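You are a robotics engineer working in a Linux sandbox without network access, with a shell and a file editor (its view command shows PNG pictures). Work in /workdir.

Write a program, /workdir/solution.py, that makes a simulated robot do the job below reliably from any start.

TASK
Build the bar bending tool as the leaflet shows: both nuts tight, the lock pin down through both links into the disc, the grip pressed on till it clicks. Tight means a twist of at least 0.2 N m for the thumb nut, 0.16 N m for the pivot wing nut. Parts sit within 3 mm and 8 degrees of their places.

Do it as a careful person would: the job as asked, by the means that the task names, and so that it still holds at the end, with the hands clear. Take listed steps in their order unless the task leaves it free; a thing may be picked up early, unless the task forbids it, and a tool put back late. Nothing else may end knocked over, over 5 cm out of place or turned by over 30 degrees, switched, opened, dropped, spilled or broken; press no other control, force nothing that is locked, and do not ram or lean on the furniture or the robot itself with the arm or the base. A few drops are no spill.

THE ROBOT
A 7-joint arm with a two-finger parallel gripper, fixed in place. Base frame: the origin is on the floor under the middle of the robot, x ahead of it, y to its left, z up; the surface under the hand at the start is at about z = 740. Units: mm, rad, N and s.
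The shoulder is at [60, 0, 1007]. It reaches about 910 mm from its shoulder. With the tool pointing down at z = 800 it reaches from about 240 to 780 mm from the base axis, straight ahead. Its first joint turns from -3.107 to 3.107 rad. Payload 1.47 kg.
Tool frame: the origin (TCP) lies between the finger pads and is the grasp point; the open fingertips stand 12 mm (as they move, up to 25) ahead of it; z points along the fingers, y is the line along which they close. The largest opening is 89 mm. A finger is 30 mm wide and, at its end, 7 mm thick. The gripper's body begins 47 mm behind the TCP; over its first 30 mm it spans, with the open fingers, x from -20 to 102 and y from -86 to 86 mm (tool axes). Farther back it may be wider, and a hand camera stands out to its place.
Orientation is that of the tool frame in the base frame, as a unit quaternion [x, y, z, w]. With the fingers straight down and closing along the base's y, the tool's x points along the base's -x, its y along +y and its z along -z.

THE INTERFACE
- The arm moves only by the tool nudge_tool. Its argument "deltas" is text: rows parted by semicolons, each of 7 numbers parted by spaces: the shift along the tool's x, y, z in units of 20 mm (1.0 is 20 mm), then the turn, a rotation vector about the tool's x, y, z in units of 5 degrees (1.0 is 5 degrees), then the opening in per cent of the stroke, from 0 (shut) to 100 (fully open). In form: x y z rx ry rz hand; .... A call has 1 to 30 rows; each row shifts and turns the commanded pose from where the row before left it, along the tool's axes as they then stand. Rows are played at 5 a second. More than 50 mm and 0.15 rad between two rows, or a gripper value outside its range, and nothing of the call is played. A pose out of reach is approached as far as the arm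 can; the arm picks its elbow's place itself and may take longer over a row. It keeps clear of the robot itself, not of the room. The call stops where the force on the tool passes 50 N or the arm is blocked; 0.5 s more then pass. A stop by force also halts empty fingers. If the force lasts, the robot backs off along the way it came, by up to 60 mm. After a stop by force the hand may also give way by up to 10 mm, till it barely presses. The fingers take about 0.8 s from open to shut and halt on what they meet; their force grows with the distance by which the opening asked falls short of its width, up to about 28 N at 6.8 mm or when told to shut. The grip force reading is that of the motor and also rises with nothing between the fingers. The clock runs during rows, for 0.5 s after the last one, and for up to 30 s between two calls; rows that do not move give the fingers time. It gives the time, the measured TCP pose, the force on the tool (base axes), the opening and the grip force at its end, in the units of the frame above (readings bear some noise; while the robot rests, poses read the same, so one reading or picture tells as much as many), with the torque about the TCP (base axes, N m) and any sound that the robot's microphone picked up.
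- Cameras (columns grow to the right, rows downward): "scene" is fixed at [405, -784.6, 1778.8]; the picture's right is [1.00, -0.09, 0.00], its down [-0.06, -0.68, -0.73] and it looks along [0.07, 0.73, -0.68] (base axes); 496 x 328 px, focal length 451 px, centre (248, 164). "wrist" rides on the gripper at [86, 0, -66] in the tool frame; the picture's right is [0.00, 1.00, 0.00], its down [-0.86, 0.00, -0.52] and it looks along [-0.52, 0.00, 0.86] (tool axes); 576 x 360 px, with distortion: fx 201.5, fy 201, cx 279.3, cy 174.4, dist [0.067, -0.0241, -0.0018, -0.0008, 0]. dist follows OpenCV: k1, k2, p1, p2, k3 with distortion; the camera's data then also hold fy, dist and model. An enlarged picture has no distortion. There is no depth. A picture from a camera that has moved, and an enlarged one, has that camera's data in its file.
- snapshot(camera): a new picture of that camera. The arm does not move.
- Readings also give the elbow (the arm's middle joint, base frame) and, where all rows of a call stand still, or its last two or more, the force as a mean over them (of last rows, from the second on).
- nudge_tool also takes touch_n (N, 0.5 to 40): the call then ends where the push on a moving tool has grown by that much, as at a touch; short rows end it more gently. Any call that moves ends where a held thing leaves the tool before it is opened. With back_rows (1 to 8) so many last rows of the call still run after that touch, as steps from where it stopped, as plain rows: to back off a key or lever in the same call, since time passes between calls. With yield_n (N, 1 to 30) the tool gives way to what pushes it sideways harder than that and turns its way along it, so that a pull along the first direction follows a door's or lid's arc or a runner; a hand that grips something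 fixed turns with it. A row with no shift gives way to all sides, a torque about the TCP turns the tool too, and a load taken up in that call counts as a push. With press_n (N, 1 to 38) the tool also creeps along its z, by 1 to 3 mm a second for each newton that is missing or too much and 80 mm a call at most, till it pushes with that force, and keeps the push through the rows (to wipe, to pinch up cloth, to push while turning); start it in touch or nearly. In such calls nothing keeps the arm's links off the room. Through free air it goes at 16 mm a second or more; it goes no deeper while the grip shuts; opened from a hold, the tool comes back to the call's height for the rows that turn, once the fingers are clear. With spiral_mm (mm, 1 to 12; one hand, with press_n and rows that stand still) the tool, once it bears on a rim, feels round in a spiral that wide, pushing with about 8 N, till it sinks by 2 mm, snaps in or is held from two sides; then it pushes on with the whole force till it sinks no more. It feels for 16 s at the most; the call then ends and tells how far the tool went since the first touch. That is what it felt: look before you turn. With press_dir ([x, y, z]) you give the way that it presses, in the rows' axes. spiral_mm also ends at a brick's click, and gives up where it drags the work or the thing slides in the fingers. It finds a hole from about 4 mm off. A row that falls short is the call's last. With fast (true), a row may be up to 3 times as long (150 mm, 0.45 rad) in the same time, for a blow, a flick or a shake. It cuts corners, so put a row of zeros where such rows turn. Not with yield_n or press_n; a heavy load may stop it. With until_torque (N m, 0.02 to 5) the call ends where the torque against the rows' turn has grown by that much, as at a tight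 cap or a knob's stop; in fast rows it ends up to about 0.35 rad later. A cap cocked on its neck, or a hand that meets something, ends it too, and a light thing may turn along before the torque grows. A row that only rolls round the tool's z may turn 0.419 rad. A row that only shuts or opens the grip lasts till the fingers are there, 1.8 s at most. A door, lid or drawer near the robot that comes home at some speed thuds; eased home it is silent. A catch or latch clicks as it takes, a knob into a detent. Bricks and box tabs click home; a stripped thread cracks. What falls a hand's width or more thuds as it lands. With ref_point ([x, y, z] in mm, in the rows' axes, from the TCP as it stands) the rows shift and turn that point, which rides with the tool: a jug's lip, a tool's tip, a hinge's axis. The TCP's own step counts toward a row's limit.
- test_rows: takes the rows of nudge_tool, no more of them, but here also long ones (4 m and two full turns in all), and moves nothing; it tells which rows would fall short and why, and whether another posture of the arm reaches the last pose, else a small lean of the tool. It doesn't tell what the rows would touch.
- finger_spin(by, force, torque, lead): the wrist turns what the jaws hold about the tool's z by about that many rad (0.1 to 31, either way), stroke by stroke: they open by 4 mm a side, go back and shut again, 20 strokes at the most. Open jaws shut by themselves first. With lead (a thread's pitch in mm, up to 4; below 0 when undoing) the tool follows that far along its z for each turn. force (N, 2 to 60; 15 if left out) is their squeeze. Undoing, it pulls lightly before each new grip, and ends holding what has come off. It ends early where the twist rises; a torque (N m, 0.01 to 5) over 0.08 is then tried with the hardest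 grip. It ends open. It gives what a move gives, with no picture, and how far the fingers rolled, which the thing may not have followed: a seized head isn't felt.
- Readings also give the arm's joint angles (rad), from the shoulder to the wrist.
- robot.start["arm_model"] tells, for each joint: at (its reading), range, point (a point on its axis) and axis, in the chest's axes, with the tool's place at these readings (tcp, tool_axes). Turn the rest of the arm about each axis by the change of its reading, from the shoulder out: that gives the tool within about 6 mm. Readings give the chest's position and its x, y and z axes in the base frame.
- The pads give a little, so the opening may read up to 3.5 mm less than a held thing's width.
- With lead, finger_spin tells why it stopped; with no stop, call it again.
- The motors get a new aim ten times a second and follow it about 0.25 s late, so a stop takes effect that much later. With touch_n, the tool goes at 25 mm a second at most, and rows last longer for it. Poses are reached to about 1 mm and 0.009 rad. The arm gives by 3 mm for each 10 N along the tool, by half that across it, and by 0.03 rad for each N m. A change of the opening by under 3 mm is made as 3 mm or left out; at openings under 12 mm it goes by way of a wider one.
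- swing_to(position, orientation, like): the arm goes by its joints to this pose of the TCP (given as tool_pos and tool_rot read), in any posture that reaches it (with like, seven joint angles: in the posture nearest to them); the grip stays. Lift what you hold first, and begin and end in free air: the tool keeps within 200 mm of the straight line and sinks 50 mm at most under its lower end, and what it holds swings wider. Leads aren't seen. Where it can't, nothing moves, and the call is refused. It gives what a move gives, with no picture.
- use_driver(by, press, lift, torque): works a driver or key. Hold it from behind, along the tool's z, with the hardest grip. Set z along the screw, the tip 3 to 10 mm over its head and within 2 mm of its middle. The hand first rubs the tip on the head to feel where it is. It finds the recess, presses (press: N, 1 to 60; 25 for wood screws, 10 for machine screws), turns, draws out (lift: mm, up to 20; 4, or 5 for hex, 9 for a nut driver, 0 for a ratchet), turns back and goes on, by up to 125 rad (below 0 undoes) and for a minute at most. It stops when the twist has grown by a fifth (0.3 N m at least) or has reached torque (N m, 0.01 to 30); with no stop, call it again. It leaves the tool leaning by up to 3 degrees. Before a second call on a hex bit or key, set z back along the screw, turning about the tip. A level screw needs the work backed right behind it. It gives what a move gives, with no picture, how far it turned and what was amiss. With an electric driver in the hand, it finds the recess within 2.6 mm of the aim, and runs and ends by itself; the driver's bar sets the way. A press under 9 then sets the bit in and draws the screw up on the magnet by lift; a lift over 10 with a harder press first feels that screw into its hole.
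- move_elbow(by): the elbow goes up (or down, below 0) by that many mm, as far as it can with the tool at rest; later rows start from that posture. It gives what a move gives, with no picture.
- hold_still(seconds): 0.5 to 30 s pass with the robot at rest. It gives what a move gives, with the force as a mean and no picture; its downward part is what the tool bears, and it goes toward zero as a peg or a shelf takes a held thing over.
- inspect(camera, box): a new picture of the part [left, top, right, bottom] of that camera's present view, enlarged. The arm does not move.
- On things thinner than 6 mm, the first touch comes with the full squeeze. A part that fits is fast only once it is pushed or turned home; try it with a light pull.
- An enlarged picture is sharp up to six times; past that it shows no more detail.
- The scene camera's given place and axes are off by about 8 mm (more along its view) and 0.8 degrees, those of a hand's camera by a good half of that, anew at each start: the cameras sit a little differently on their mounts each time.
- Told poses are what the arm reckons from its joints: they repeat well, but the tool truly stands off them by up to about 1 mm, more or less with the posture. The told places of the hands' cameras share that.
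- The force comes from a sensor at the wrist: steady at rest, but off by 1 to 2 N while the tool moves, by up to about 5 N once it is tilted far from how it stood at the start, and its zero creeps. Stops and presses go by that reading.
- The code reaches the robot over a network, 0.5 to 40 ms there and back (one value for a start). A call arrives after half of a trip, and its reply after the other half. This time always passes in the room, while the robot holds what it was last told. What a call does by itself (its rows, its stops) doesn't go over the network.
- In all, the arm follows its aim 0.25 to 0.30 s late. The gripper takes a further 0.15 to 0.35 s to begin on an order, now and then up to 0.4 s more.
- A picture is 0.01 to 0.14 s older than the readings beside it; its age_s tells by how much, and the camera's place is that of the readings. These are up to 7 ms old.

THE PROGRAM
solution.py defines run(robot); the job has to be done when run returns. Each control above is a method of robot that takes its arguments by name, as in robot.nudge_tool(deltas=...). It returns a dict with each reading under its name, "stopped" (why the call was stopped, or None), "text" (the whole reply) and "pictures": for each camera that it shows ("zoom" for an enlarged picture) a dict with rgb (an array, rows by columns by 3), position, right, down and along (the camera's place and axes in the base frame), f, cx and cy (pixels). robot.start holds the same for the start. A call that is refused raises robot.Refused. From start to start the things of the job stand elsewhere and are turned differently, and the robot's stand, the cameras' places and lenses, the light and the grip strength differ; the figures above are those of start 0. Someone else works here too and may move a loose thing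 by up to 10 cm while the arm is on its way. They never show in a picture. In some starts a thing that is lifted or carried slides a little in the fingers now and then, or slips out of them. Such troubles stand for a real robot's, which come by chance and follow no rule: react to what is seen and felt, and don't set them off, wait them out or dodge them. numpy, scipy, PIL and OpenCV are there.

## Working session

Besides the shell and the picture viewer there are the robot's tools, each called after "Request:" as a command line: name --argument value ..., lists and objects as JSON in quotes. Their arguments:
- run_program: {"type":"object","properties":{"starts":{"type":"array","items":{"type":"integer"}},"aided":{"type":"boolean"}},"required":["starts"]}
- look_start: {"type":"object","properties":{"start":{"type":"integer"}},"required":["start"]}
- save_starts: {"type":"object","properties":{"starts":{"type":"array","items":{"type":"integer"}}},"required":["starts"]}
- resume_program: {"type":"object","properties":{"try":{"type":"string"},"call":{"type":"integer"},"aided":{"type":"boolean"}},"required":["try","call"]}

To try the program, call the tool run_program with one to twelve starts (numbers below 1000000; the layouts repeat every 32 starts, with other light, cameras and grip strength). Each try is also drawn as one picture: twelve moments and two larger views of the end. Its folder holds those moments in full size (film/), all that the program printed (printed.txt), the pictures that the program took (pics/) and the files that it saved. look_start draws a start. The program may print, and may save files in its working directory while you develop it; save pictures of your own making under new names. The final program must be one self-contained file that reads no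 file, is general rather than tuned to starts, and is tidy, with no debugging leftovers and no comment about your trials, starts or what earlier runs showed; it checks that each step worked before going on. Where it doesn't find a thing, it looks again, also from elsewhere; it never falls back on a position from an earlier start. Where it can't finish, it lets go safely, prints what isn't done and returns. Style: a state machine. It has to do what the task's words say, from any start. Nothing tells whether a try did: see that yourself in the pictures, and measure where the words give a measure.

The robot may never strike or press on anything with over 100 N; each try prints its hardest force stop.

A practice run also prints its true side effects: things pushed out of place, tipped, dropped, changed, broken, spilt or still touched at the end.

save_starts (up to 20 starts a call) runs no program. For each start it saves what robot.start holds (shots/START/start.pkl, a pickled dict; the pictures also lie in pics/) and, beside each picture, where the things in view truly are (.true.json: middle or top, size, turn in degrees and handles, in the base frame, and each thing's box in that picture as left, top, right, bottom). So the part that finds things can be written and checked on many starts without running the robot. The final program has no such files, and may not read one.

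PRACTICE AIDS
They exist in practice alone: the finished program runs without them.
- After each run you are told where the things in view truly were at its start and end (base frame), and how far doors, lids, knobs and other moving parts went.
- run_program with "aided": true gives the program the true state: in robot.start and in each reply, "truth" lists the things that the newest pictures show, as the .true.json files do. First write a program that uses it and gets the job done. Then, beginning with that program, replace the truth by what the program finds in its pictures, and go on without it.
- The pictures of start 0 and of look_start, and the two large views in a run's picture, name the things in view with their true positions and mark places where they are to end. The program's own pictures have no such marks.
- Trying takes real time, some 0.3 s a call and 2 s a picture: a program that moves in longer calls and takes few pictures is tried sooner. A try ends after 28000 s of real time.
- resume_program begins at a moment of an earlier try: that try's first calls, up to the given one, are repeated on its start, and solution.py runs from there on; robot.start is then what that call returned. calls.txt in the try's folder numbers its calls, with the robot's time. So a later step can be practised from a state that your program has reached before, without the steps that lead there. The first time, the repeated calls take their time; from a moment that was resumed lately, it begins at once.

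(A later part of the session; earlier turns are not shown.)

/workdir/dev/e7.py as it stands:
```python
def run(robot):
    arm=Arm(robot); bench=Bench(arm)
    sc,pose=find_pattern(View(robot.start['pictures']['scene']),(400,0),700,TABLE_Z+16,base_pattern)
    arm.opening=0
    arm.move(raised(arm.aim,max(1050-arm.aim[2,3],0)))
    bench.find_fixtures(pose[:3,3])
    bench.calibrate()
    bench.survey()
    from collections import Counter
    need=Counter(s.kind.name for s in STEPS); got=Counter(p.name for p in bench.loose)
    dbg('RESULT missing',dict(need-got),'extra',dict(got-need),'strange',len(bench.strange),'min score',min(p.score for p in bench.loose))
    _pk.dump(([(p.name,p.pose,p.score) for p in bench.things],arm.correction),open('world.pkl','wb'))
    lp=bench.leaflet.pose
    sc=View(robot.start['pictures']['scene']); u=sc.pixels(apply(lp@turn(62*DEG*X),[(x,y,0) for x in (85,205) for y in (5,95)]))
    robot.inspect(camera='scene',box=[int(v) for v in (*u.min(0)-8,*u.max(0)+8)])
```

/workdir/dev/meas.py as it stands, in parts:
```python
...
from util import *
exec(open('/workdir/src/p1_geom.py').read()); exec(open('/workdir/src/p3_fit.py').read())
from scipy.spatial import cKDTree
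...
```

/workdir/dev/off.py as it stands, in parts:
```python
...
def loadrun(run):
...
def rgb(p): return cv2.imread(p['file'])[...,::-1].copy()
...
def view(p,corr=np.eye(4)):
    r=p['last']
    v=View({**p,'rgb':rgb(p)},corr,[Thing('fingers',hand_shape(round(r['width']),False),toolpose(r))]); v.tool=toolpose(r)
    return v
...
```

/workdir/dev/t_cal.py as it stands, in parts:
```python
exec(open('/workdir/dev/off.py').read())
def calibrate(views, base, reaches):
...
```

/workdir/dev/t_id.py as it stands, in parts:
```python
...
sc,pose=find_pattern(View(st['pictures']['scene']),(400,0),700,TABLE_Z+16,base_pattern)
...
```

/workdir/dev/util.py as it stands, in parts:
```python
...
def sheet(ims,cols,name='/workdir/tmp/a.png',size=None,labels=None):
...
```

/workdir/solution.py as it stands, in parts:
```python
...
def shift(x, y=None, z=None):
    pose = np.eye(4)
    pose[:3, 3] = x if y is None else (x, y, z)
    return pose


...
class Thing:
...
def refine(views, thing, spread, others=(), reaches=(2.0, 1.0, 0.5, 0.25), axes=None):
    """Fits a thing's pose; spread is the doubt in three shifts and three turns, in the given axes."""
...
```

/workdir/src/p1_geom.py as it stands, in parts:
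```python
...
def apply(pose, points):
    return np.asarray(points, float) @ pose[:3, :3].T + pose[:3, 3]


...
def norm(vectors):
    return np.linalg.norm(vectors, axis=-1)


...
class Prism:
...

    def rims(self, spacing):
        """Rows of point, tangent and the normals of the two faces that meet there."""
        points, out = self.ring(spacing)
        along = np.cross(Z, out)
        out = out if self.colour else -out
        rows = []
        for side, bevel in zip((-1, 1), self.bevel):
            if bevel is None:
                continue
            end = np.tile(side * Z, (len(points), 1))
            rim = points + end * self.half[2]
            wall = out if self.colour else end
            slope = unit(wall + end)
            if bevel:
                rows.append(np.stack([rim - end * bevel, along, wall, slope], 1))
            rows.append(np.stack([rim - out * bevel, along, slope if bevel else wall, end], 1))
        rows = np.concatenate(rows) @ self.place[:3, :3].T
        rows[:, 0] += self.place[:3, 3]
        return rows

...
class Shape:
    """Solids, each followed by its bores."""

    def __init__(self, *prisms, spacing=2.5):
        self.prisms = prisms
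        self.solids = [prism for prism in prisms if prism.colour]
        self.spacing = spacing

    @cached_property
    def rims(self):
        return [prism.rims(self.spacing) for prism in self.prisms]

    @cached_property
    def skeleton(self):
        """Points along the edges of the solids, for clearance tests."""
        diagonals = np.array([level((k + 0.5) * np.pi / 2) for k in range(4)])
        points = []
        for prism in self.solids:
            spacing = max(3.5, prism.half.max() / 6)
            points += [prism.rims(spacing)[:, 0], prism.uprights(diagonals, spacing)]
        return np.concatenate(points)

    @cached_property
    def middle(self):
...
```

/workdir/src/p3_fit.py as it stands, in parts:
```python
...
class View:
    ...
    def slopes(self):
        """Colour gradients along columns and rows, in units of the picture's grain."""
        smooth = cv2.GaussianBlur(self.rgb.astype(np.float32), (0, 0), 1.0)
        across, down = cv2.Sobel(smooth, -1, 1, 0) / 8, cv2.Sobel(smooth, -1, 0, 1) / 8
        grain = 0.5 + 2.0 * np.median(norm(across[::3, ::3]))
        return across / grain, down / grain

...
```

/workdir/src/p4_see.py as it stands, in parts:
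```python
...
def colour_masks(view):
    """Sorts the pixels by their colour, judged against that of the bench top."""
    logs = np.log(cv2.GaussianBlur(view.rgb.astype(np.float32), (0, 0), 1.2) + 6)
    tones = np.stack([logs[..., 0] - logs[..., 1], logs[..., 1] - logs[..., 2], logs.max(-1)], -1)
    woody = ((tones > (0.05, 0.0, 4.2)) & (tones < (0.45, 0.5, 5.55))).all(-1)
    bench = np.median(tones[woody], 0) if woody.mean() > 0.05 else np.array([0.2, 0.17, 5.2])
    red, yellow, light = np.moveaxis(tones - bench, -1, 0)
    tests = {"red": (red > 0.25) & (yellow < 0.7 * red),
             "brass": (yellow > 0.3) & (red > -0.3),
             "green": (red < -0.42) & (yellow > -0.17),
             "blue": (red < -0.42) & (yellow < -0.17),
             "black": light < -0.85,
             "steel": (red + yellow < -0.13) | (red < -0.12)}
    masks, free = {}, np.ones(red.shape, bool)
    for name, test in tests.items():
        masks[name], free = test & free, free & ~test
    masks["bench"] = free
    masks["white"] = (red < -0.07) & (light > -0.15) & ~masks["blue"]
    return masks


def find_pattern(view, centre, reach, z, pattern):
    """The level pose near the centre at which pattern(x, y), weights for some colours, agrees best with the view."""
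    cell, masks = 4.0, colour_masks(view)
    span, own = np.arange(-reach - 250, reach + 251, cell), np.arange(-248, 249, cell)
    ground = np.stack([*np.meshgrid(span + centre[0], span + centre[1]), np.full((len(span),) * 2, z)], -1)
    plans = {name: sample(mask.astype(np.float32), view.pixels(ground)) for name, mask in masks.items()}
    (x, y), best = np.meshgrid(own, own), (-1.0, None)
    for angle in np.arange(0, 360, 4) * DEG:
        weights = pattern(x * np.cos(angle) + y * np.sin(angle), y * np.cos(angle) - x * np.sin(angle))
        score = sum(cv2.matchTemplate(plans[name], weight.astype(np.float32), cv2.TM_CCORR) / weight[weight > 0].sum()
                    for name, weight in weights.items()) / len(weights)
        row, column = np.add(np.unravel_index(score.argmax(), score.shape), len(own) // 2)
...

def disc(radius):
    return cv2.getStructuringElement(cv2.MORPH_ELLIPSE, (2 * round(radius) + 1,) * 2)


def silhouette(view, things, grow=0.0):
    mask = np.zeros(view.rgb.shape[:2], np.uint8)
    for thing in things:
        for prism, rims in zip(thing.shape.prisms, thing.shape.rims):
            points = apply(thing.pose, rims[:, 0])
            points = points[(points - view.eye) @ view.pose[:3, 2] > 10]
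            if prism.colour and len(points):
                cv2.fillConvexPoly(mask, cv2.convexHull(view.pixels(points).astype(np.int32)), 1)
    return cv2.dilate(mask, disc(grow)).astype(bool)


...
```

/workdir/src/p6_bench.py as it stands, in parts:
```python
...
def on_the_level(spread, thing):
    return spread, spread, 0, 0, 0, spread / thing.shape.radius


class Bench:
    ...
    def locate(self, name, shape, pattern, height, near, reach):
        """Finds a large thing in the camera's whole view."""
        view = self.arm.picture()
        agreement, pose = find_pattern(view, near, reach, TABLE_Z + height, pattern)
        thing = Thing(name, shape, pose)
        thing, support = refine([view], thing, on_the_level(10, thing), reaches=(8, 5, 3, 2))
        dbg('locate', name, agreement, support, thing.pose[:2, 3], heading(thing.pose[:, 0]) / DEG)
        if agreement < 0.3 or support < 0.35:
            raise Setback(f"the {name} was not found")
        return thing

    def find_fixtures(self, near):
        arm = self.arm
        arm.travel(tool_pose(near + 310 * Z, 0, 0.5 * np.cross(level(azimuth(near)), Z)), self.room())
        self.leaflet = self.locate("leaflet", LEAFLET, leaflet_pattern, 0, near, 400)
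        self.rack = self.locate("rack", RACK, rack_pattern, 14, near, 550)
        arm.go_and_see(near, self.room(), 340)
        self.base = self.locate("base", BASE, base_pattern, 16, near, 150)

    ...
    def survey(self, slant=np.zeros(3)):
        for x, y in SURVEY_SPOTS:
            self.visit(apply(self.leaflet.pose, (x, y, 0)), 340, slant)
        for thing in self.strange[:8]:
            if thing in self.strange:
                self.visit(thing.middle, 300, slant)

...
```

View /workdir/tmp/a.png

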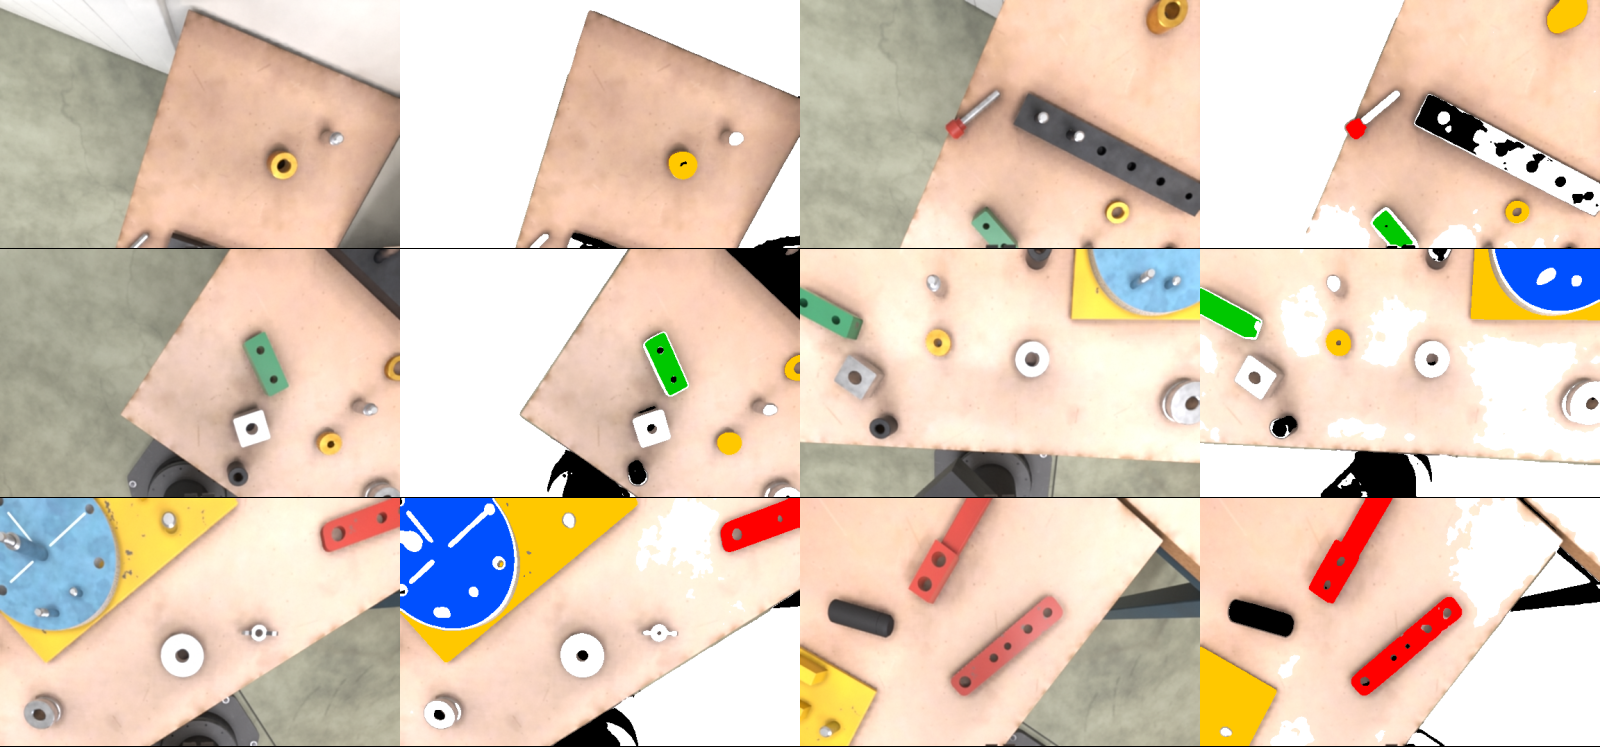

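```bash
cd /workdir && python3 - <<'EOF'
s=open('src/p1_geom.py').read()
s=s.replace('''    def rims(self, spacing):
        """Rows of''','''    @cached_property
    def hull(self):
        ring = self.ring(max(4.0, self.half.max() / 20))[0]
        ring = np.r_[ring, [self.half * (x, y, 0) for x in (-1, 1) for y in (-1, 1)]] if not self.corner else ring
        return apply(self.place, np.r_[ring - self.half * Z, ring + self.half * Z])

    def rims(self, spacing):
        """Rows of''')
open('src/p1_geom.py','w').write(s)
s=open('src/p4_see.py').read()
s=s.replace('''        for prism, rims in zip(thing.shape.prisms, thing.shape.rims):
            points = apply(thing.pose, rims[:, 0])
            points = points[(points - view.eye) @ view.pose[:3, 2] > 10]
            if prism.colour and len(points):''','''        for prism in thing.shape.solids:
            points = apply(thing.pose, prism.hull)
            points = points[(points - view.eye) @ view.pose[:3, 2] > 10]
            if len(points):''')
open('src/p4_see.py','w').write(s)
exec(open('/workdir/dev/off.py').read())
def edgemap(v):
    g=np.hypot(norm(v.slopes[0]),norm(v.slopes[1]))
    im=np.zeros(v.rgb.shape,np.uint8)
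    for t,c in ((1.5,(0,0,120)),(2.5,(0,160,0)),(4,(255,255,0)),(7,(255,255,255))): im[g>t]=c
    return im
ims=[]
for run,ids in (('010_start1',(9,21,35)),('009_start0',(16,21)),('009_start11',(18,))):
    st,log,pics=loadrun(run)
    for i in ids:
        v=view(pics[i]); ims+=[v.rgb,edgemap(v)]
sheet(ims,4,size=(400,249))
EOF
```

```text
(no output)
```

View /workdir/tmp/a.png

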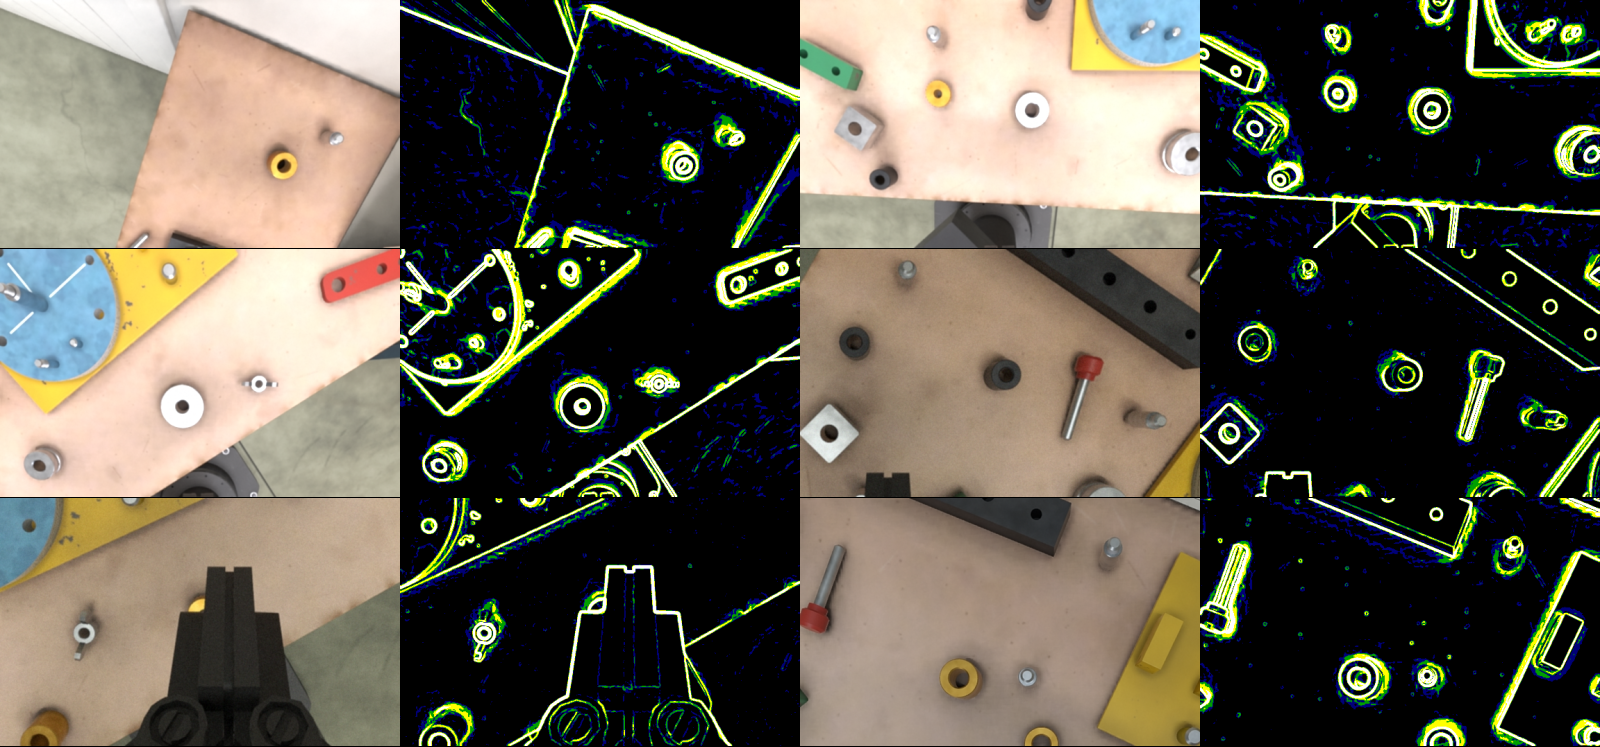

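```bash
cd /workdir && python3 - <<'EOF'
s=open('src/p4_see.py').read()
s=s.replace('''    masks, free = {}, np.ones(red.shape, bool)
    for name, test in tests.items():
        masks[name], free = test & free, free & ~test
    masks["bench"] = free
    masks["white"] = (red < -0.07) & (light > -0.15) & ~masks["blue"]
    return masks
''','''    masks, free = {}, np.ones(red.shape, bool)
    for name, test in tests.items():
        masks[name], free = test & free, free & ~test
    masks["bench"] = free | masks["steel"] & spread_smoothly(view, free)
    masks["white"] = (red < -0.07) & (light > -0.15) & ~masks["blue"]
    return masks


def disc(radius):
    return cv2.getStructuringElement(cv2.MORPH_ELLIPSE, (2 * round(radius) + 1,) * 2)


def spread_smoothly(view, mask):
    """The wide regions without an edge that belong in good part to the mask; this takes in its glare."""
    smooth = cv2.erode((np.hypot(*map(norm, view.slopes)) < 4).astype(np.uint8), disc(3))
    labels = cv2.connectedComponents(smooth)[1]
    sizes, shared = np.bincount(labels.ravel()), np.bincount(labels.ravel(), mask.ravel())
    return cv2.dilate(smooth * ((shared > 0.15 * sizes) & (sizes > 2000))[labels], disc(5)) > 0
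''')
a=s.rindex("def disc(radius)"); b=s.index("def silhouette")
s=s[:a]+s[b:]
open('src/p4_see.py','w').write(s)
s=open('src/p6_bench.py').read()
s=s.replace('''        thing = Thing(name, shape, pose)
        thing, support = refine([view], thing, on_the_level(10, thing), reaches=(8, 5, 3, 2))
''','''        starts = [Thing(name, shape, pose @ shift(along, 0, 0)) for along in range(-60, 61, 15)]
        thing, support = max((refine([view], start, on_the_level(10, start), reaches=(8, 5, 3, 2)) for start in starts),
                             key=lambda fit: fit[1])
''')
open('src/p6_bench.py','w').write(s)
s=open('dev/e7.py').read()
s=s.replace("    bench.survey()","    b=bench.base; bench.find_fixtures(pose[:3,3]); bench.base=b\n    bench.survey()")
open('dev/e7.py','w').write(s)
EOF
cat src/p*.py dev/e7.py dev/tail.py > solution.py && python3 -c "import solution"; python3 dev/t_id.py 009_start0 16
```

```text
16 [136. 468.] [42. 43.] {'black', 'steel'} False [] 0.0s
16 [341. 446.] [22. 72.] {'red'} True ['lock pin/0 0.44', 'lock pin/0 0.42', 'lock pin/0 0.15'] 0.1s
16 [284. 480.] [23. 29.] {'black', 'steel'} True ['stop roller/0 0.59', 'stop roller/1 0.27', 'grip/2 0.26'] 0.9s
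16 [175. 534.] [24. 24.] {'black', 'steel'} True ['stop roller/0 0.64', 'grip/1 0.36', 'grip/2 0.35'] 0.8s
16 [345. 367.] [15. 26.] {'black', 'steel'} False [] 0.0s
16 [232. 580.] [10. 13.] {'black', 'steel'} True ['shouldered pin/0 0.45', 'plain stop pin/0 0.32', 'stop roller/0 0.19'] 0.3s
16 [398. 410.] [ 8. 16.] {'black', 'steel'} True ['shouldered pin/0 0.52', 'shouldered pin/1 0.27', 'shouldered pin/1 0.26'] 0.5s
```

Request:
run_program --starts '[1,3,4,5,6,7,8,9,10]' --aided true

```text
start 1: the program ran to its end; ended at 91 s after 72 calls; force stops 0; side effects: none; picture: runs/011_start1/film.png
truly, at the start (base frame, mm): bender base middle [538.0, 220.0, 783.0], turned -42.0 degrees; anvil block middle [193.0, 431.0, 751.0], turned -70.0 degrees; plain stop pin middle [283.0, 544.0, 771.0], turned -45.0 degrees; plain stop pin middle [311.0, 516.0, 771.0], turned -45.0 degrees; stop roller middle [395.0, 324.0, 753.0], turned 157.0 degrees; stop roller middle [147.0, 309.0, 753.0], turned 142.0 degrees; lever link middle [837.0, 26.0, 744.0], turned 99.0 degrees; lever link middle [612.0, -93.0, 744.0], turned -60.0 degrees; large former middle [426.0, 97.0, 752.0], turned -78.0 degrees; shouldered pin middle [478.0, 393.0, 760.0], turned -42.0 degrees; shouldered pin middle [297.0, 368.0, 760.0], turned -89.0 degrees; shouldered pin middle [494.0, 605.0, 760.0], turned -10.0 degrees; pressure roller middle [435.0, 599.0, 752.0], turned -15.0 degrees; lever handle middle [732.0, -60.0, 771.0], turned -44.0 degrees; thrust washer middle [344.0, 406.0, 744.0], turned -43.0 degrees; lock pin middle [218.0, 573.0, 747.0], turned -69.0 degrees
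truly, at the end (base frame, mm): bender base middle [538.0, 220.0, 783.0], turned -42.0 degrees; anvil block middle [193.0, 431.0, 751.0], turned -70.0 degrees; plain stop pin middle [283.0, 544.0, 771.0], turned -45.0 degrees; plain stop pin middle [311.0, 516.0, 771.0], turned -45.0 degrees; stop roller middle [395.0, 324.0, 753.0], turned 157.0 degrees; stop roller middle [147.0, 309.0, 753.0], turned 142.0 degrees; lever link middle [837.0, 26.0, 744.0], turned 99.0 degrees; lever link middle [612.0, -93.0, 744.0], turned -60.0 degrees; large former middle [426.0, 97.0, 752.0], turned -78.0 degrees; shouldered pin middle [478.0, 393.0, 760.0], turned -42.0 degrees; shouldered pin middle [297.0, 368.0, 760.0], turned -89.0 degrees; shouldered pin middle [494.0, 605.0, 760.0], turned -10.0 degrees; pressure roller middle [435.0, 599.0, 752.0], turned -15.0 degrees; lever handle middle [732.0, -60.0, 771.0], turned -44.0 degrees; thrust washer middle [344.0, 406.0, 744.0], turned -43.0 degrees; lock pin middle [218.0, 573.0, 747.0], turned -69.0 degrees

start 3: the program ran to its end; ended at 93 s after 72 calls; force stops 0; side effects: none; picture: runs/011_start3/film.png
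truly, at the start (base frame, mm): bender base middle [452.0, 42.0, 783.0], turned -88.0 degrees; anvil block middle [456.0, 303.0, 751.0], turned 108.0 degrees; plain stop pin middle [544.0, 433.0, 771.0], turned -93.0 degrees; plain stop pin middle [542.0, 394.0, 771.0], turned -93.0 degrees; stop roller middle [416.0, 231.0, 753.0], turned -176.0 degrees; stop roller middle [380.0, 463.0, 753.0], turned 53.0 degrees; lever link middle [329.0, -371.0, 744.0], turned -158.0 degrees; lever link middle [329.0, -78.0, 744.0], turned -89.0 degrees; large former middle [721.0, 307.0, 752.0], turned -59.0 degrees; shouldered pin middle [713.0, 425.0, 760.0], turned 43.0 degrees; shouldered pin middle [498.0, 491.0, 760.0], turned -65.0 degrees; shouldered pin middle [273.0, 37.0, 760.0], turned 12.0 degrees; pressure roller middle [275.0, 308.0, 752.0], turned -122.0 degrees; lever handle middle [397.0, -229.0, 771.0], turned 41.0 degrees; thrust washer middle [327.0, 446.0, 744.0], turned 106.0 degrees; lock pin middle [436.0, 431.0, 747.0], turned -173.0 degrees
truly, at the end (base frame, mm): bender base middle [452.0, 42.0, 783.0], turned -88.0 degrees; lever link middle [329.0, -371.0, 744.0], turned -158.0 degrees; lever link middle [329.0, -78.0, 744.0], turned -89.0 degrees; shouldered pin middle [713.0, 425.0, 760.0], turned 43.0 degrees; shouldered pin middle [273.0, 37.0, 760.0], turned 12.0 degrees; lever handle middle [397.0, -229.0, 771.0], turned 41.0 degrees; pivot wing nut middle [610.0, -353.0, 751.0], turned -143.0 degrees; rubber grip middle [552.0, -146.0, 754.0], turned -130.0 degrees; green work t-shirt middle [394.0, -657.0, 784.0], its own corners (two of the hem, then the upper outer ends) [[487.0, -650.0, 743.0], [383.0, -676.0, 742.0], [474.0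, -529.0, 752.0], [462.0, -717.0, 741.0]], the middle of its top edge [283.0, -626.0, 745.0], 12% lying open

start 4: the program ran to its end; ended at 75 s after 64 calls; force stops 0; side effects: none; picture: runs/011_start4/film.png
truly, at the start (base frame, mm): bender base middle [520.0, 88.0, 783.0], turned -90.0 degrees; anvil block middle [426.0, 351.0, 751.0], turned -157.0 degrees; plain stop pin middle [585.0, 485.0, 771.0], turned -90.0 degrees; plain stop pin middle [585.0, 445.0, 771.0], turned -90.0 degrees; stop roller middle [374.0, 54.0, 753.0], turned -138.0 degrees; stop roller middle [324.0, 520.0, 753.0], turned -90.0 degrees; lever link middle [529.0, -122.0, 744.0], turned -172.0 degrees; lever link middle [399.0, -234.0, 744.0], turned -74.0 degrees; large former middle [350.0, 247.0, 752.0], turned -59.0 degrees; shouldered pin middle [346.0, 372.0, 760.0], turned -42.0 degrees; shouldered pin middle [434.0, 410.0, 760.0], turned 21.0 degrees; shouldered pin middle [714.0, 325.0, 760.0], turned 47.0 degrees; pressure roller middle [508.0, 365.0, 752.0], turned 172.0 degrees; lever handle middle [527.0, -230.0, 771.0], turned -23.0 degrees; thrust washer middle [339.0, 471.0, 744.0], turned 136.0 degrees; lock pin middle [694.0, 479.0, 747.0], turned -150.0 degrees
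truly, at the end (base frame, mm): bender base middle [520.0, 88.0, 783.0], turned -90.0 degrees; anvil block middle [426.0, 351.0, 751.0], turned -157.0 degrees; plain stop pin middle [585.0, 485.0, 771.0], turned -90.0 degrees; plain stop pin middle [585.0, 445.0, 771.0], turned -90.0 degrees; stop roller middle [374.0, 54.0, 753.0], turned -138.0 degrees; stop roller middle [324.0, 520.0, 753.0], turned -90.0 degrees; lever link middle [529.0, -122.0, 744.0], turned -172.0 degrees; lever link middle [399.0, -234.0, 744.0], turned -74.0 degrees; large former middle [350.0, 247.0, 752.0], turned -59.0 degrees; shouldered pin middle [346.0, 372.0, 760.0], turned -42.0 degrees; shouldered pin middle [434.0, 410.0, 760.0], turned 21.0 degrees; shouldered pin middle [714.0, 325.0, 760.0], turned 47.0 degrees; pressure roller middle [508.0, 365.0, 752.0], turned 172.0 degrees; lever handle middle [527.0, -230.0, 771.0], turned -23.0 degrees; thrust washer middle [339.0, 471.0, 744.0], turned 136.0 degrees; lock pin middle [694.0, 479.0, 747.0], turned -150.0 degrees

start 5: the program ran to its end; ended at 85 s after 67 calls; force stops 0; side effects: none; picture: runs/011_start5/film.png
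truly, at the start (base frame, mm): bender base middle [583.0, 289.0, 783.0], turned -44.0 degrees; anvil block middle [195.0, 518.0, 751.0], turned 42.0 degrees; plain stop pin middle [351.0, 626.0, 771.0], turned -44.0 degrees; plain stop pin middle [380.0, 598.0, 771.0], turned -44.0 degrees; stop roller middle [295.0, 471.0, 753.0], turned 143.0 degrees; stop roller middle [212.0, 433.0, 753.0], turned -153.0 degrees; lever link middle [607.0, 67.0, 744.0], turned -131.0 degrees; lever link middle [823.0, 226.0, 744.0], turned 52.0 degrees; large former middle [373.0, 450.0, 752.0], turned 46.0 degrees; shouldered pin middle [243.0, 382.0, 760.0], turned -140.0 degrees; shouldered pin middle [302.0, 605.0, 760.0], turned 155.0 degrees; shouldered pin middle [247.0, 550.0, 760.0], turned 32.0 degrees; pressure roller middle [402.0, 305.0, 752.0], turned -64.0 degrees; lever handle middle [806.0, 58.0, 771.0], turned -5.0 degrees; thrust washer middle [406.0, 729.0, 744.0], turned 107.0 degrees; lock pin middle [454.0, 216.0, 747.0], turned -138.0 degrees
truly, at the end (base frame, mm): bender base middle [583.0, 289.0, 783.0], turned -44.0 degrees; anvil block middle [195.0, 518.0, 751.0], turned 42.0 degrees; stop roller middle [295.0, 471.0, 753.0], turned 143.0 degrees; stop roller middle [212.0, 433.0, 753.0], turned -153.0 degrees; lever link middle [607.0, 67.0, 744.0], turned -131.0 degrees; lever link middle [823.0, 226.0, 744.0], turned 52.0 degrees; large former middle [373.0, 450.0, 752.0], turned 46.0 degrees; shouldered pin middle [243.0, 382.0, 760.0], turned -140.0 degrees; shouldered pin middle [302.0, 605.0, 760.0], turned 155.0 degrees; shouldered pin middle [247.0, 550.0, 760.0], turned 32.0 degrees; pressure roller middle [402.0, 305.0, 752.0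], turned -64.0 degrees; lever handle middle [806.0, 58.0, 771.0], turned -5.0 degrees; lock pin middle [454.0, 216.0, 747.0], turned -138.0 degrees; small former middle [347.0, 537.0, 752.0], turned -158.0 degrees; square former middle [319.0, 385.0, 752.0], turned -134.0 degrees; thumb nut middle [555.0, 136.0, 748.0], turned 33.0 degrees

start 6: the program ran to its end; ended at 11 s after 6 calls; force stops 0; side effects: none; picture: runs/011_start6/film.png
truly, at the start (base frame, mm): bender base middle [631.0, 202.0, 783.0], turned -49.0 degrees; anvil block middle [353.0, 258.0, 751.0], turned -64.0 degrees; plain stop pin middle [354.0, 544.0, 771.0], turned -45.0 degrees; plain stop pin middle [382.0, 516.0, 771.0], turned -45.0 degrees; stop roller middle [417.0, 290.0, 753.0], turned 88.0 degrees; stop roller middle [317.0, 338.0, 753.0], turned 119.0 degrees; lever link middle [791.0, -48.0, 744.0], turned 132.0 degrees; lever link middle [900.0, 135.0, 744.0], turned 89.0 degrees; large former middle [382.0, 173.0, 752.0], turned 61.0 degrees; shouldered pin middle [422.0, 608.0, 760.0], turned -159.0 degrees; shouldered pin middle [303.0, 388.0, 760.0], turned -114.0 degrees; shouldered pin middle [225.0, 462.0, 760.0], turned 63.0 degrees; pressure roller middle [467.0, 645.0, 752.0], turned -78.0 degrees; lever handle middle [629.0, -32.0, 771.0], turned -173.0 degrees; thrust washer middle [478.0, 542.0, 744.0], turned -62.0 degrees; lock pin middle [438.0, 107.0, 747.0], turned -13.0 degrees
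truly, at the end (base frame, mm): bender base middle [631.0, 202.0, 783.0], turned -49.0 degrees; anvil block middle [353.0, 258.0, 751.0], turned -64.0 degrees; plain stop pin middle [354.0, 544.0, 771.0], turned -45.0 degrees; plain stop pin middle [382.0, 516.0, 771.0], turned -45.0 degrees; stop roller middle [417.0, 290.0, 753.0], turned 88.0 degrees; stop roller middle [317.0, 338.0, 753.0], turned 119.0 degrees; lever link middle [791.0, -48.0, 744.0], turned 132.0 degrees; lever link middle [900.0, 135.0, 744.0], turned 89.0 degrees; large former middle [382.0, 173.0, 752.0], turned 61.0 degrees; shouldered pin middle [422.0, 608.0, 760.0], turned -159.0 degrees; shouldered pin middle [303.0, 388.0, 760.0], turned -114.0 degrees; shouldered pin middle [225.0, 462.0, 760.0], turned 63.0 degrees; pressure roller middle [467.0, 645.0, 752.0], turned -78.0 degrees; lever handle middle [629.0, -32.0, 771.0], turned -173.0 degrees; thrust washer middle [478.0, 542.0, 744.0], turned -62.0 degrees; lock pin middle [438.0, 107.0, 747.0], turned -13.0 degrees
^^
  File "solution.py", line 955, in calibrate
    arm.travel(tool_pose(pivot + apply(turn(azimuth(pivot) * Z), offset), twist), self.room())
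    ~~~~~~~~~~^^^^^^^^^^^^^^^^^^^^^^^^^^^^^^^^^^^^^^^^^^^^^^^^^^^^^^^^^^^^^^^^^^^^^^^^^^^^^^^^
  File "solution.py", line 854, in travel
    stopped = self.play(room.route(self.aim, pose, max(self.width, self.opening), held) + [pose])
                        ~~~~~~~~~~^^^^^^^^^^^^^^^^^^^^^^^^^^^^^^^^^^^^^^^^^^^^^^^^^^^^^
  File "solution.py", line 787, in route
    raise Setback("no clear way for the hand")
<run_path>.Setback: no clear way for the hand

start 7: the program ran to its end; ended at 89 s after 73 calls; force stops 0; side effects: none; picture: runs/011_start7/film.png
truly, at the start (base frame, mm): bender base middle [401.0, 356.0, 783.0], turned -50.0 degrees; anvil block middle [-13.0, 569.0, 751.0], turned 59.0 degrees; plain stop pin middle [153.0, 670.0, 771.0], turned -49.0 degrees; plain stop pin middle [179.0, 640.0, 771.0], turned -49.0 degrees; stop roller middle [85.0, 432.0, 753.0], turned 99.0 degrees; stop roller middle [189.0, 295.0, 753.0], turned -121.0 degrees; lever link middle [556.0, 172.0, 744.0], turned 9.0 degrees; lever link middle [347.0, 164.0, 744.0], turned 157.0 degrees; large former middle [260.0, 737.0, 752.0], turned -17.0 degrees; shouldered pin middle [60.0, 634.0, 760.0], turned -108.0 degrees; shouldered pin middle [224.0, 264.0, 760.0], turned -168.0 degrees; shouldered pin middle [91.0, 531.0, 760.0], turned -122.0 degrees; pressure roller middle [296.0, 273.0, 752.0], turned -12.0 degrees; lever handle middle [479.0, 39.0, 771.0], turned -29.0 degrees; thrust washer middle [99.0, 702.0, 744.0], turned 12.0 degrees; lock pin middle [249.0, 340.0, 747.0], turned -107.0 degrees
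truly, at the end (base frame, mm): bender base middle [401.0, 356.0, 783.0], turned -50.0 degrees; anvil block middle [-13.0, 569.0, 751.0], turned 59.0 degrees; plain stop pin middle [179.0, 640.0, 771.0], turned -49.0 degrees; stop roller middle [85.0, 432.0, 753.0], turned 99.0 degrees; stop roller middle [189.0, 295.0, 753.0], turned -121.0 degrees; lever link middle [556.0, 172.0, 744.0], turned 9.0 degrees; lever link middle [347.0, 164.0, 744.0], turned 157.0 degrees; large former middle [260.0, 737.0, 752.0], turned -17.0 degrees; shouldered pin middle [60.0, 634.0, 760.0], turned -108.0 degrees; shouldered pin middle [224.0, 264.0, 760.0], turned -168.0 degrees; shouldered pin middle [91.0, 531.0, 760.0], turned -122.0 degrees; pressure roller middle [296.0, 273.0, 752.0], turned -12.0 degrees; lever handle middle [479.0, 39.0, 771.0], turned -29.0 degrees; thrust washer middle [99.0, 702.0, 744.0], turned 12.0 degrees; lock pin middle [249.0, 340.0, 747.0], turned -107.0 degrees; small former middle [135.0, 501.0, 752.0], turned -12.0 degrees

start 8: the program ran to its end; ended at 96 s after 77 calls; force stops 0; side effects: none; picture: runs/011_start8/film.png
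truly, at the start (base frame, mm): bender base middle [519.0, 154.0, 783.0], turned -128.0 degrees; anvil block middle [214.0, 438.0, 751.0], turned 111.0 degrees; plain stop pin middle [283.0, 544.0, 771.0], turned -45.0 degrees; plain stop pin middle [311.0, 516.0, 771.0], turned -45.0 degrees; stop roller middle [339.0, 273.0, 753.0], turned 146.0 degrees; stop roller middle [219.0, 555.0, 753.0], turned 38.0 degrees; lever link middle [693.0, -156.0, 744.0], turned -73.0 degrees; lever link middle [690.0, 57.0, 744.0], turned 47.0 degrees; large former middle [235.0, 340.0, 752.0], turned 52.0 degrees; shouldered pin middle [180.0, 285.0, 760.0], turned 25.0 degrees; shouldered pin middle [394.0, 316.0, 760.0], turned 104.0 degrees; shouldered pin middle [123.0, 453.0, 760.0], turned 163.0 degrees; pressure roller middle [329.0, 146.0, 752.0], turned -117.0 degrees; lever handle middle [859.0, 15.0, 771.0], turned 138.0 degrees; thrust washer middle [150.0, 332.0, 744.0], turned 143.0 degrees; lock pin middle [332.0, 360.0, 747.0], turned 66.0 degrees
truly, at the end (base frame, mm): bender base middle [519.0, 154.0, 783.0], turned -128.0 degrees; anvil block middle [214.0, 438.0, 751.0], turned 111.0 degrees; plain stop pin middle [283.0, 544.0, 771.0], turned -45.0 degrees; plain stop pin middle [311.0, 516.0, 771.0], turned -45.0 degrees; stop roller middle [339.0, 273.0, 753.0], turned 146.0 degrees; stop roller middle [219.0, 555.0, 753.0], turned 38.0 degrees; lever link middle [693.0, -156.0, 744.0], turned -73.0 degrees; lever link middle [690.0, 57.0, 744.0], turned 47.0 degrees; large former middle [235.0, 340.0, 752.0], turned 52.0 degrees; shouldered pin middle [394.0, 316.0, 760.0], turned 104.0 degrees; pressure roller middle [329.0, 146.0, 752.0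], turned -117.0 degrees; lever handle middle [859.0, 15.0, 771.0], turned 138.0 degrees; lock pin middle [332.0, 360.0, 747.0], turned 66.0 degrees; small former middle [161.0, 489.0, 752.0], turned 41.0 degrees; square former middle [327.0, 638.0, 752.0], turned -145.0 degrees; thumb nut middle [294.0, 464.0, 748.0], turned 152.0 degrees

start 9: the program ran to its end; ended at 98 s after 78 calls; force stops 0; side effects: none; picture: runs/011_start9/film.png
truly, at the start (base frame, mm): bender base middle [523.0, -186.0, 783.0], turned -88.0 degrees; anvil block middle [322.0, 123.0, 751.0], turned -70.0 degrees; plain stop pin middle [585.0, 235.0, 771.0], turned -90.0 degrees; plain stop pin middle [585.0, 195.0, 771.0], turned -90.0 degrees; stop roller middle [652.0, 103.0, 753.0], turned -114.0 degrees; stop roller middle [528.0, 7.0, 753.0], turned 77.0 degrees; lever link middle [714.0, -477.0, 744.0], turned 6.0 degrees; lever link middle [539.0, -485.0, 744.0], turned -8.0 degrees; large former middle [716.0, 144.0, 752.0], turned 89.0 degrees; shouldered pin middle [476.0, 269.0, 760.0], turned -39.0 degrees; shouldered pin middle [373.0, 33.0, 760.0], turned 79.0 degrees; shouldered pin middle [401.0, -80.0, 760.0], turned -129.0 degrees; pressure roller middle [446.0, 146.0, 752.0], turned 22.0 degrees; lever handle middle [361.0, -259.0, 771.0], turned 95.0 degrees; thrust washer middle [423.0, 30.0, 744.0], turned -158.0 degrees; lock pin middle [339.0, -101.0, 747.0], turned 28.0 degrees
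truly, at the end (base frame, mm): bender base middle [523.0, -186.0, 783.0], turned -88.0 degrees; anvil block middle [322.0, 123.0, 751.0], turned -70.0 degrees; plain stop pin middle [585.0, 235.0, 771.0], turned -90.0 degrees; plain stop pin middle [585.0, 195.0, 771.0], turned -90.0 degrees; stop roller middle [652.0, 103.0, 753.0], turned -114.0 degrees; stop roller middle [528.0, 7.0, 753.0], turned 77.0 degrees; lever link middle [714.0, -477.0, 744.0], turned 6.0 degrees; lever link middle [539.0, -485.0, 744.0], turned -8.0 degrees; large former middle [716.0, 144.0, 752.0], turned 89.0 degrees; shouldered pin middle [476.0, 269.0, 760.0], turned -39.0 degrees; shouldered pin middle [373.0, 33.0, 760.0], turned 79.0 degrees; shouldered pin middle [401.0, -80.0, 760.0], turned -129.0 degrees; pressure roller middle [446.0, 146.0, 752.0], turned 22.0 degrees; lever handle middle [361.0, -259.0, 771.0], turned 95.0 degrees; thrust washer middle [423.0, 30.0, 744.0], turned -158.0 degrees; lock pin middle [339.0, -101.0, 747.0], turned 28.0 degrees

start 10: the program ran to its end; ended at 86 s after 76 calls; force stops 0; side effects: none; picture: runs/011_start10/film.png
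truly, at the start (base frame, mm): bender base middle [447.0, 288.0, 783.0], turned -45.0 degrees; anvil block middle [359.0, 184.0, 751.0], turned 0.0 degrees; plain stop pin middle [219.0, 593.0, 771.0], turned -44.0 degrees; plain stop pin middle [248.0, 565.0, 771.0], turned -44.0 degrees; stop roller middle [402.0, 50.0, 753.0], turned -6.0 degrees; stop roller middle [94.0, 540.0, 753.0], turned -45.0 degrees; lever link middle [734.0, 45.0, 744.0], turned 54.0 degrees; lever link middle [569.0, -21.0, 744.0], turned 132.0 degrees; large former middle [275.0, 399.0, 752.0], turned 148.0 degrees; shouldered pin middle [214.0, 345.0, 760.0], turned -159.0 degrees; shouldered pin middle [382.0, 648.0, 760.0], turned -100.0 degrees; shouldered pin middle [148.0, 579.0, 760.0], turned 79.0 degrees; pressure roller middle [284.0, 243.0, 752.0], turned 35.0 degrees; lever handle middle [550.0, 139.0, 771.0], turned -128.0 degrees; thrust washer middle [167.0, 373.0, 744.0], turned -114.0 degrees; lock pin middle [354.0, 565.0, 747.0], turned 107.0 degrees
truly, at the end (base frame, mm): bender base middle [447.0, 288.0, 783.0], turned -45.0 degrees; anvil block middle [359.0, 184.0, 751.0], turned 0.0 degrees; plain stop pin middle [219.0, 593.0, 771.0], turned -44.0 degrees; plain stop pin middle [248.0, 565.0, 771.0], turned -44.0 degrees; stop roller middle [94.0, 540.0, 753.0], turned -45.0 degrees; lever link middle [734.0, 45.0, 744.0], turned 54.0 degrees; lever link middle [569.0, -21.0, 744.0], turned 132.0 degrees; large former middle [275.0, 399.0, 752.0], turned 148.0 degrees; shouldered pin middle [214.0, 345.0, 760.0], turned -159.0 degrees; shouldered pin middle [382.0, 648.0, 760.0], turned -100.0 degrees; shouldered pin middle [148.0, 579.0, 760.0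], turned 79.0 degrees; pressure roller middle [284.0, 243.0, 752.0], turned 35.0 degrees; lever handle middle [550.0, 139.0, 771.0], turned -128.0 degrees; thrust washer middle [167.0, 373.0, 744.0], turned -114.0 degrees; lock pin middle [354.0, 565.0, 747.0], turned 107.0 degrees; small former middle [311.0, 739.0, 752.0], turned -82.0 degrees
```

```bash
cd /workdir && for d in runs/011_*; do echo $d $(grep -E '^(locate|calib)' $d/trace.txt | awk '{ if ($1=="locate") printf "%s %s/%s ", substr($2,1,1),$3,$4; else printf "cal %s ", $2}'); grep RESULT $d/trace.txt; done; grep -h 'blob.*True' runs/011_*/trace.txt | python3 -c "
import sys,re
for l in sys.stdin:
    r=re.findall(r\"'([a-z /0-9]+) ([0-9.]+)'\",l)
    if not r: continue
    s=float(r[0][1]); o=[float(b) for a,b in r[1:] if a!=r[0][0]]
    if s>0.2 and (s<0.5 or (o and s-o[0]<0.12)): print(l.strip()[:140])
"; grep -v '^   ' runs/011_start6/trace.txt | head -4; grep -h '  pin' runs/011*/trace.txt | awk '{print $3}' | sort -n | tr '\n' ' ' | cut -c300-; echo;  grep -h '  still' runs/011*/trace.txt | awk '{print $(NF-1), $NF, $2}' | sort -n | head -8 | tr '\n' ';'
```

```text
runs/011_start1 l 0.57/0.78 r 0.72/0.81 b 0.76/0.71 cal 0.73 l 0.57/0.83 r 0.70/0.81 b 0.77/0.80
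RESULT missing {} extra {} strange 1 min score 0.38
runs/011_start10 l 0.58/0.90 r 0.82/0.74 b 0.66/0.81 cal 0.77 l 0.58/0.89 r 0.80/0.75 b 0.66/0.83
RESULT missing {} extra {} strange 3 min score 0.53
runs/011_start3 l 0.59/0.84 r 0.77/0.79 b 0.72/0.78 cal 0.77 l 0.60/0.90 r 0.77/0.81 b 0.74/0.82
RESULT missing {} extra {'plain stop pin': 1} strange 0 min score 0.34
runs/011_start4 l 0.59/0.90 r 0.80/0.82 b 0.70/0.82 cal 0.78 l 0.59/0.91 r 0.80/0.80 b 0.72/0.83
RESULT missing {} extra {'plain stop pin': 2} strange 0 min score 0.43
runs/011_start5 l 0.62/0.90 r 0.84/0.82 b 0.80/0.84 cal 0.80 l 0.63/0.92 r 0.84/0.84 b 0.80/0.84
RESULT missing {'shouldered pin': 1} extra {'plain stop pin': 1} strange 1 min score 0.47
runs/011_start6 l 0.59/0.39 r 0.83/0.69 b 0.70/0.78
runs/011_start7 l 0.63/0.86 r 0.76/0.82 b 0.82/0.74 cal 0.75 l 0.64/0.91 r 0.77/0.81 b 0.82/0.81
RESULT missing {} extra {} strange 1 min score 0.56
runs/011_start8 l 0.53/0.84 r 0.77/0.81 b 0.69/0.69 cal 0.73 l 0.54/0.92 r 0.78/0.85 b 0.71/0.80
RESULT missing {} extra {} strange 2 min score 0.50
runs/011_start9 l 0.62/0.88 r 0.79/0.81 b 0.76/0.81 cal 0.77 l 0.60/0.93 r 0.78/0.81 b 0.76/0.82
RESULT missing {} extra {'plain stop pin': 1} strange 1 min score 0.34
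blob [219. 571.] [20. 71.] red True ['lock pin/0 0.38', 'lock pin/0 0.23', 'lock pin/0 0.15']
blob [344. 409.] [26. 28.] brass True ['thrust washer/0 0.64', 'thumb nut/0 0.62', 'pressure roller/0 0.39']
blob [167. 373.] [27. 27.] brass True ['thrust washer/0 0.74', 'thumb nut/0 0.70', 'pressure roller/0 0.50']
blob [ 396. -230.] [ 25. 147.] red True ['lever handle/0 0.41', 'lever link/0 0.26', 'lever handle/0 0.26']
blob [ 396. -233.] [ 33. 136.] red True ['lever handle/0 0.29', 'lever link/0 0.28', 'lever link/0 0.27']
blob [ 453. -167.] [13. 15.] black steel True ['plain stop pin/0 0.34', 'shouldered pin/0 0.33', 'stop roller/1 0.21']
blob [ 392. -234.] [ 25. 126.] red True ['lever handle/0 0.39', 'lever handle/0 0.35', 'lever link/0 0.27']
blob [ 527. -229.] [ 35. 138.] red True ['lever handle/0 0.43', 'lever link/0 0.35', 'lever link/0 0.34']
blob [733. -48.] [16. 37.] steel black True ['wing nut/0 0.58', 'wing nut/1 0.52', 'wing nut/0 0.34']
blob [150. 337.] [27. 28.] brass True ['thumb nut/0 0.63', 'thrust washer/0 0.63', 'thumb nut/1 0.45']
blob [210. 189.] [13. 22.] steel black True ['square former/0 0.27', 'plain stop pin/0 0.25', 'square former/0 0.22']
blob [560. 303.] [11. 13.] black steel True ['square former/1 0.34', 'stop roller/1 0.33', 'square former/1 0.28']
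locate leaflet 0.59 0.39 [511.03 594.65] -91.63
locate rack 0.83 0.69 [421.18 479.27] 135.30
locate base 0.70 0.78 [595.35 245.79] -48.54
Traceback (most recent call last):

0.23 0.73 thumb;0.48 2.52 plain;0.50 0.13 plain;0.52 1.17 shouldered;0.52 1.23 lock;0.55 0.17 grip;0.55 0.18 plain;0.55 0.56 lock;
```

```bash
cd /workdir && python3 - <<'EOF'
exec(open('/workdir/dev/off.py').read())
ims=[];lab=[]
for run in sorted(glob.glob('runs/011_*'))+['runs/010_start2','runs/009_start11']:
    st,log,pics=loadrun(run[5:])
    if 'start6' in run: continue
    ims.append(rgb(pics[-1])); lab.append(run[9:])
sheet(ims,5,size=(330,230),labels=lab)
EOF
```

```text
(no output)
```

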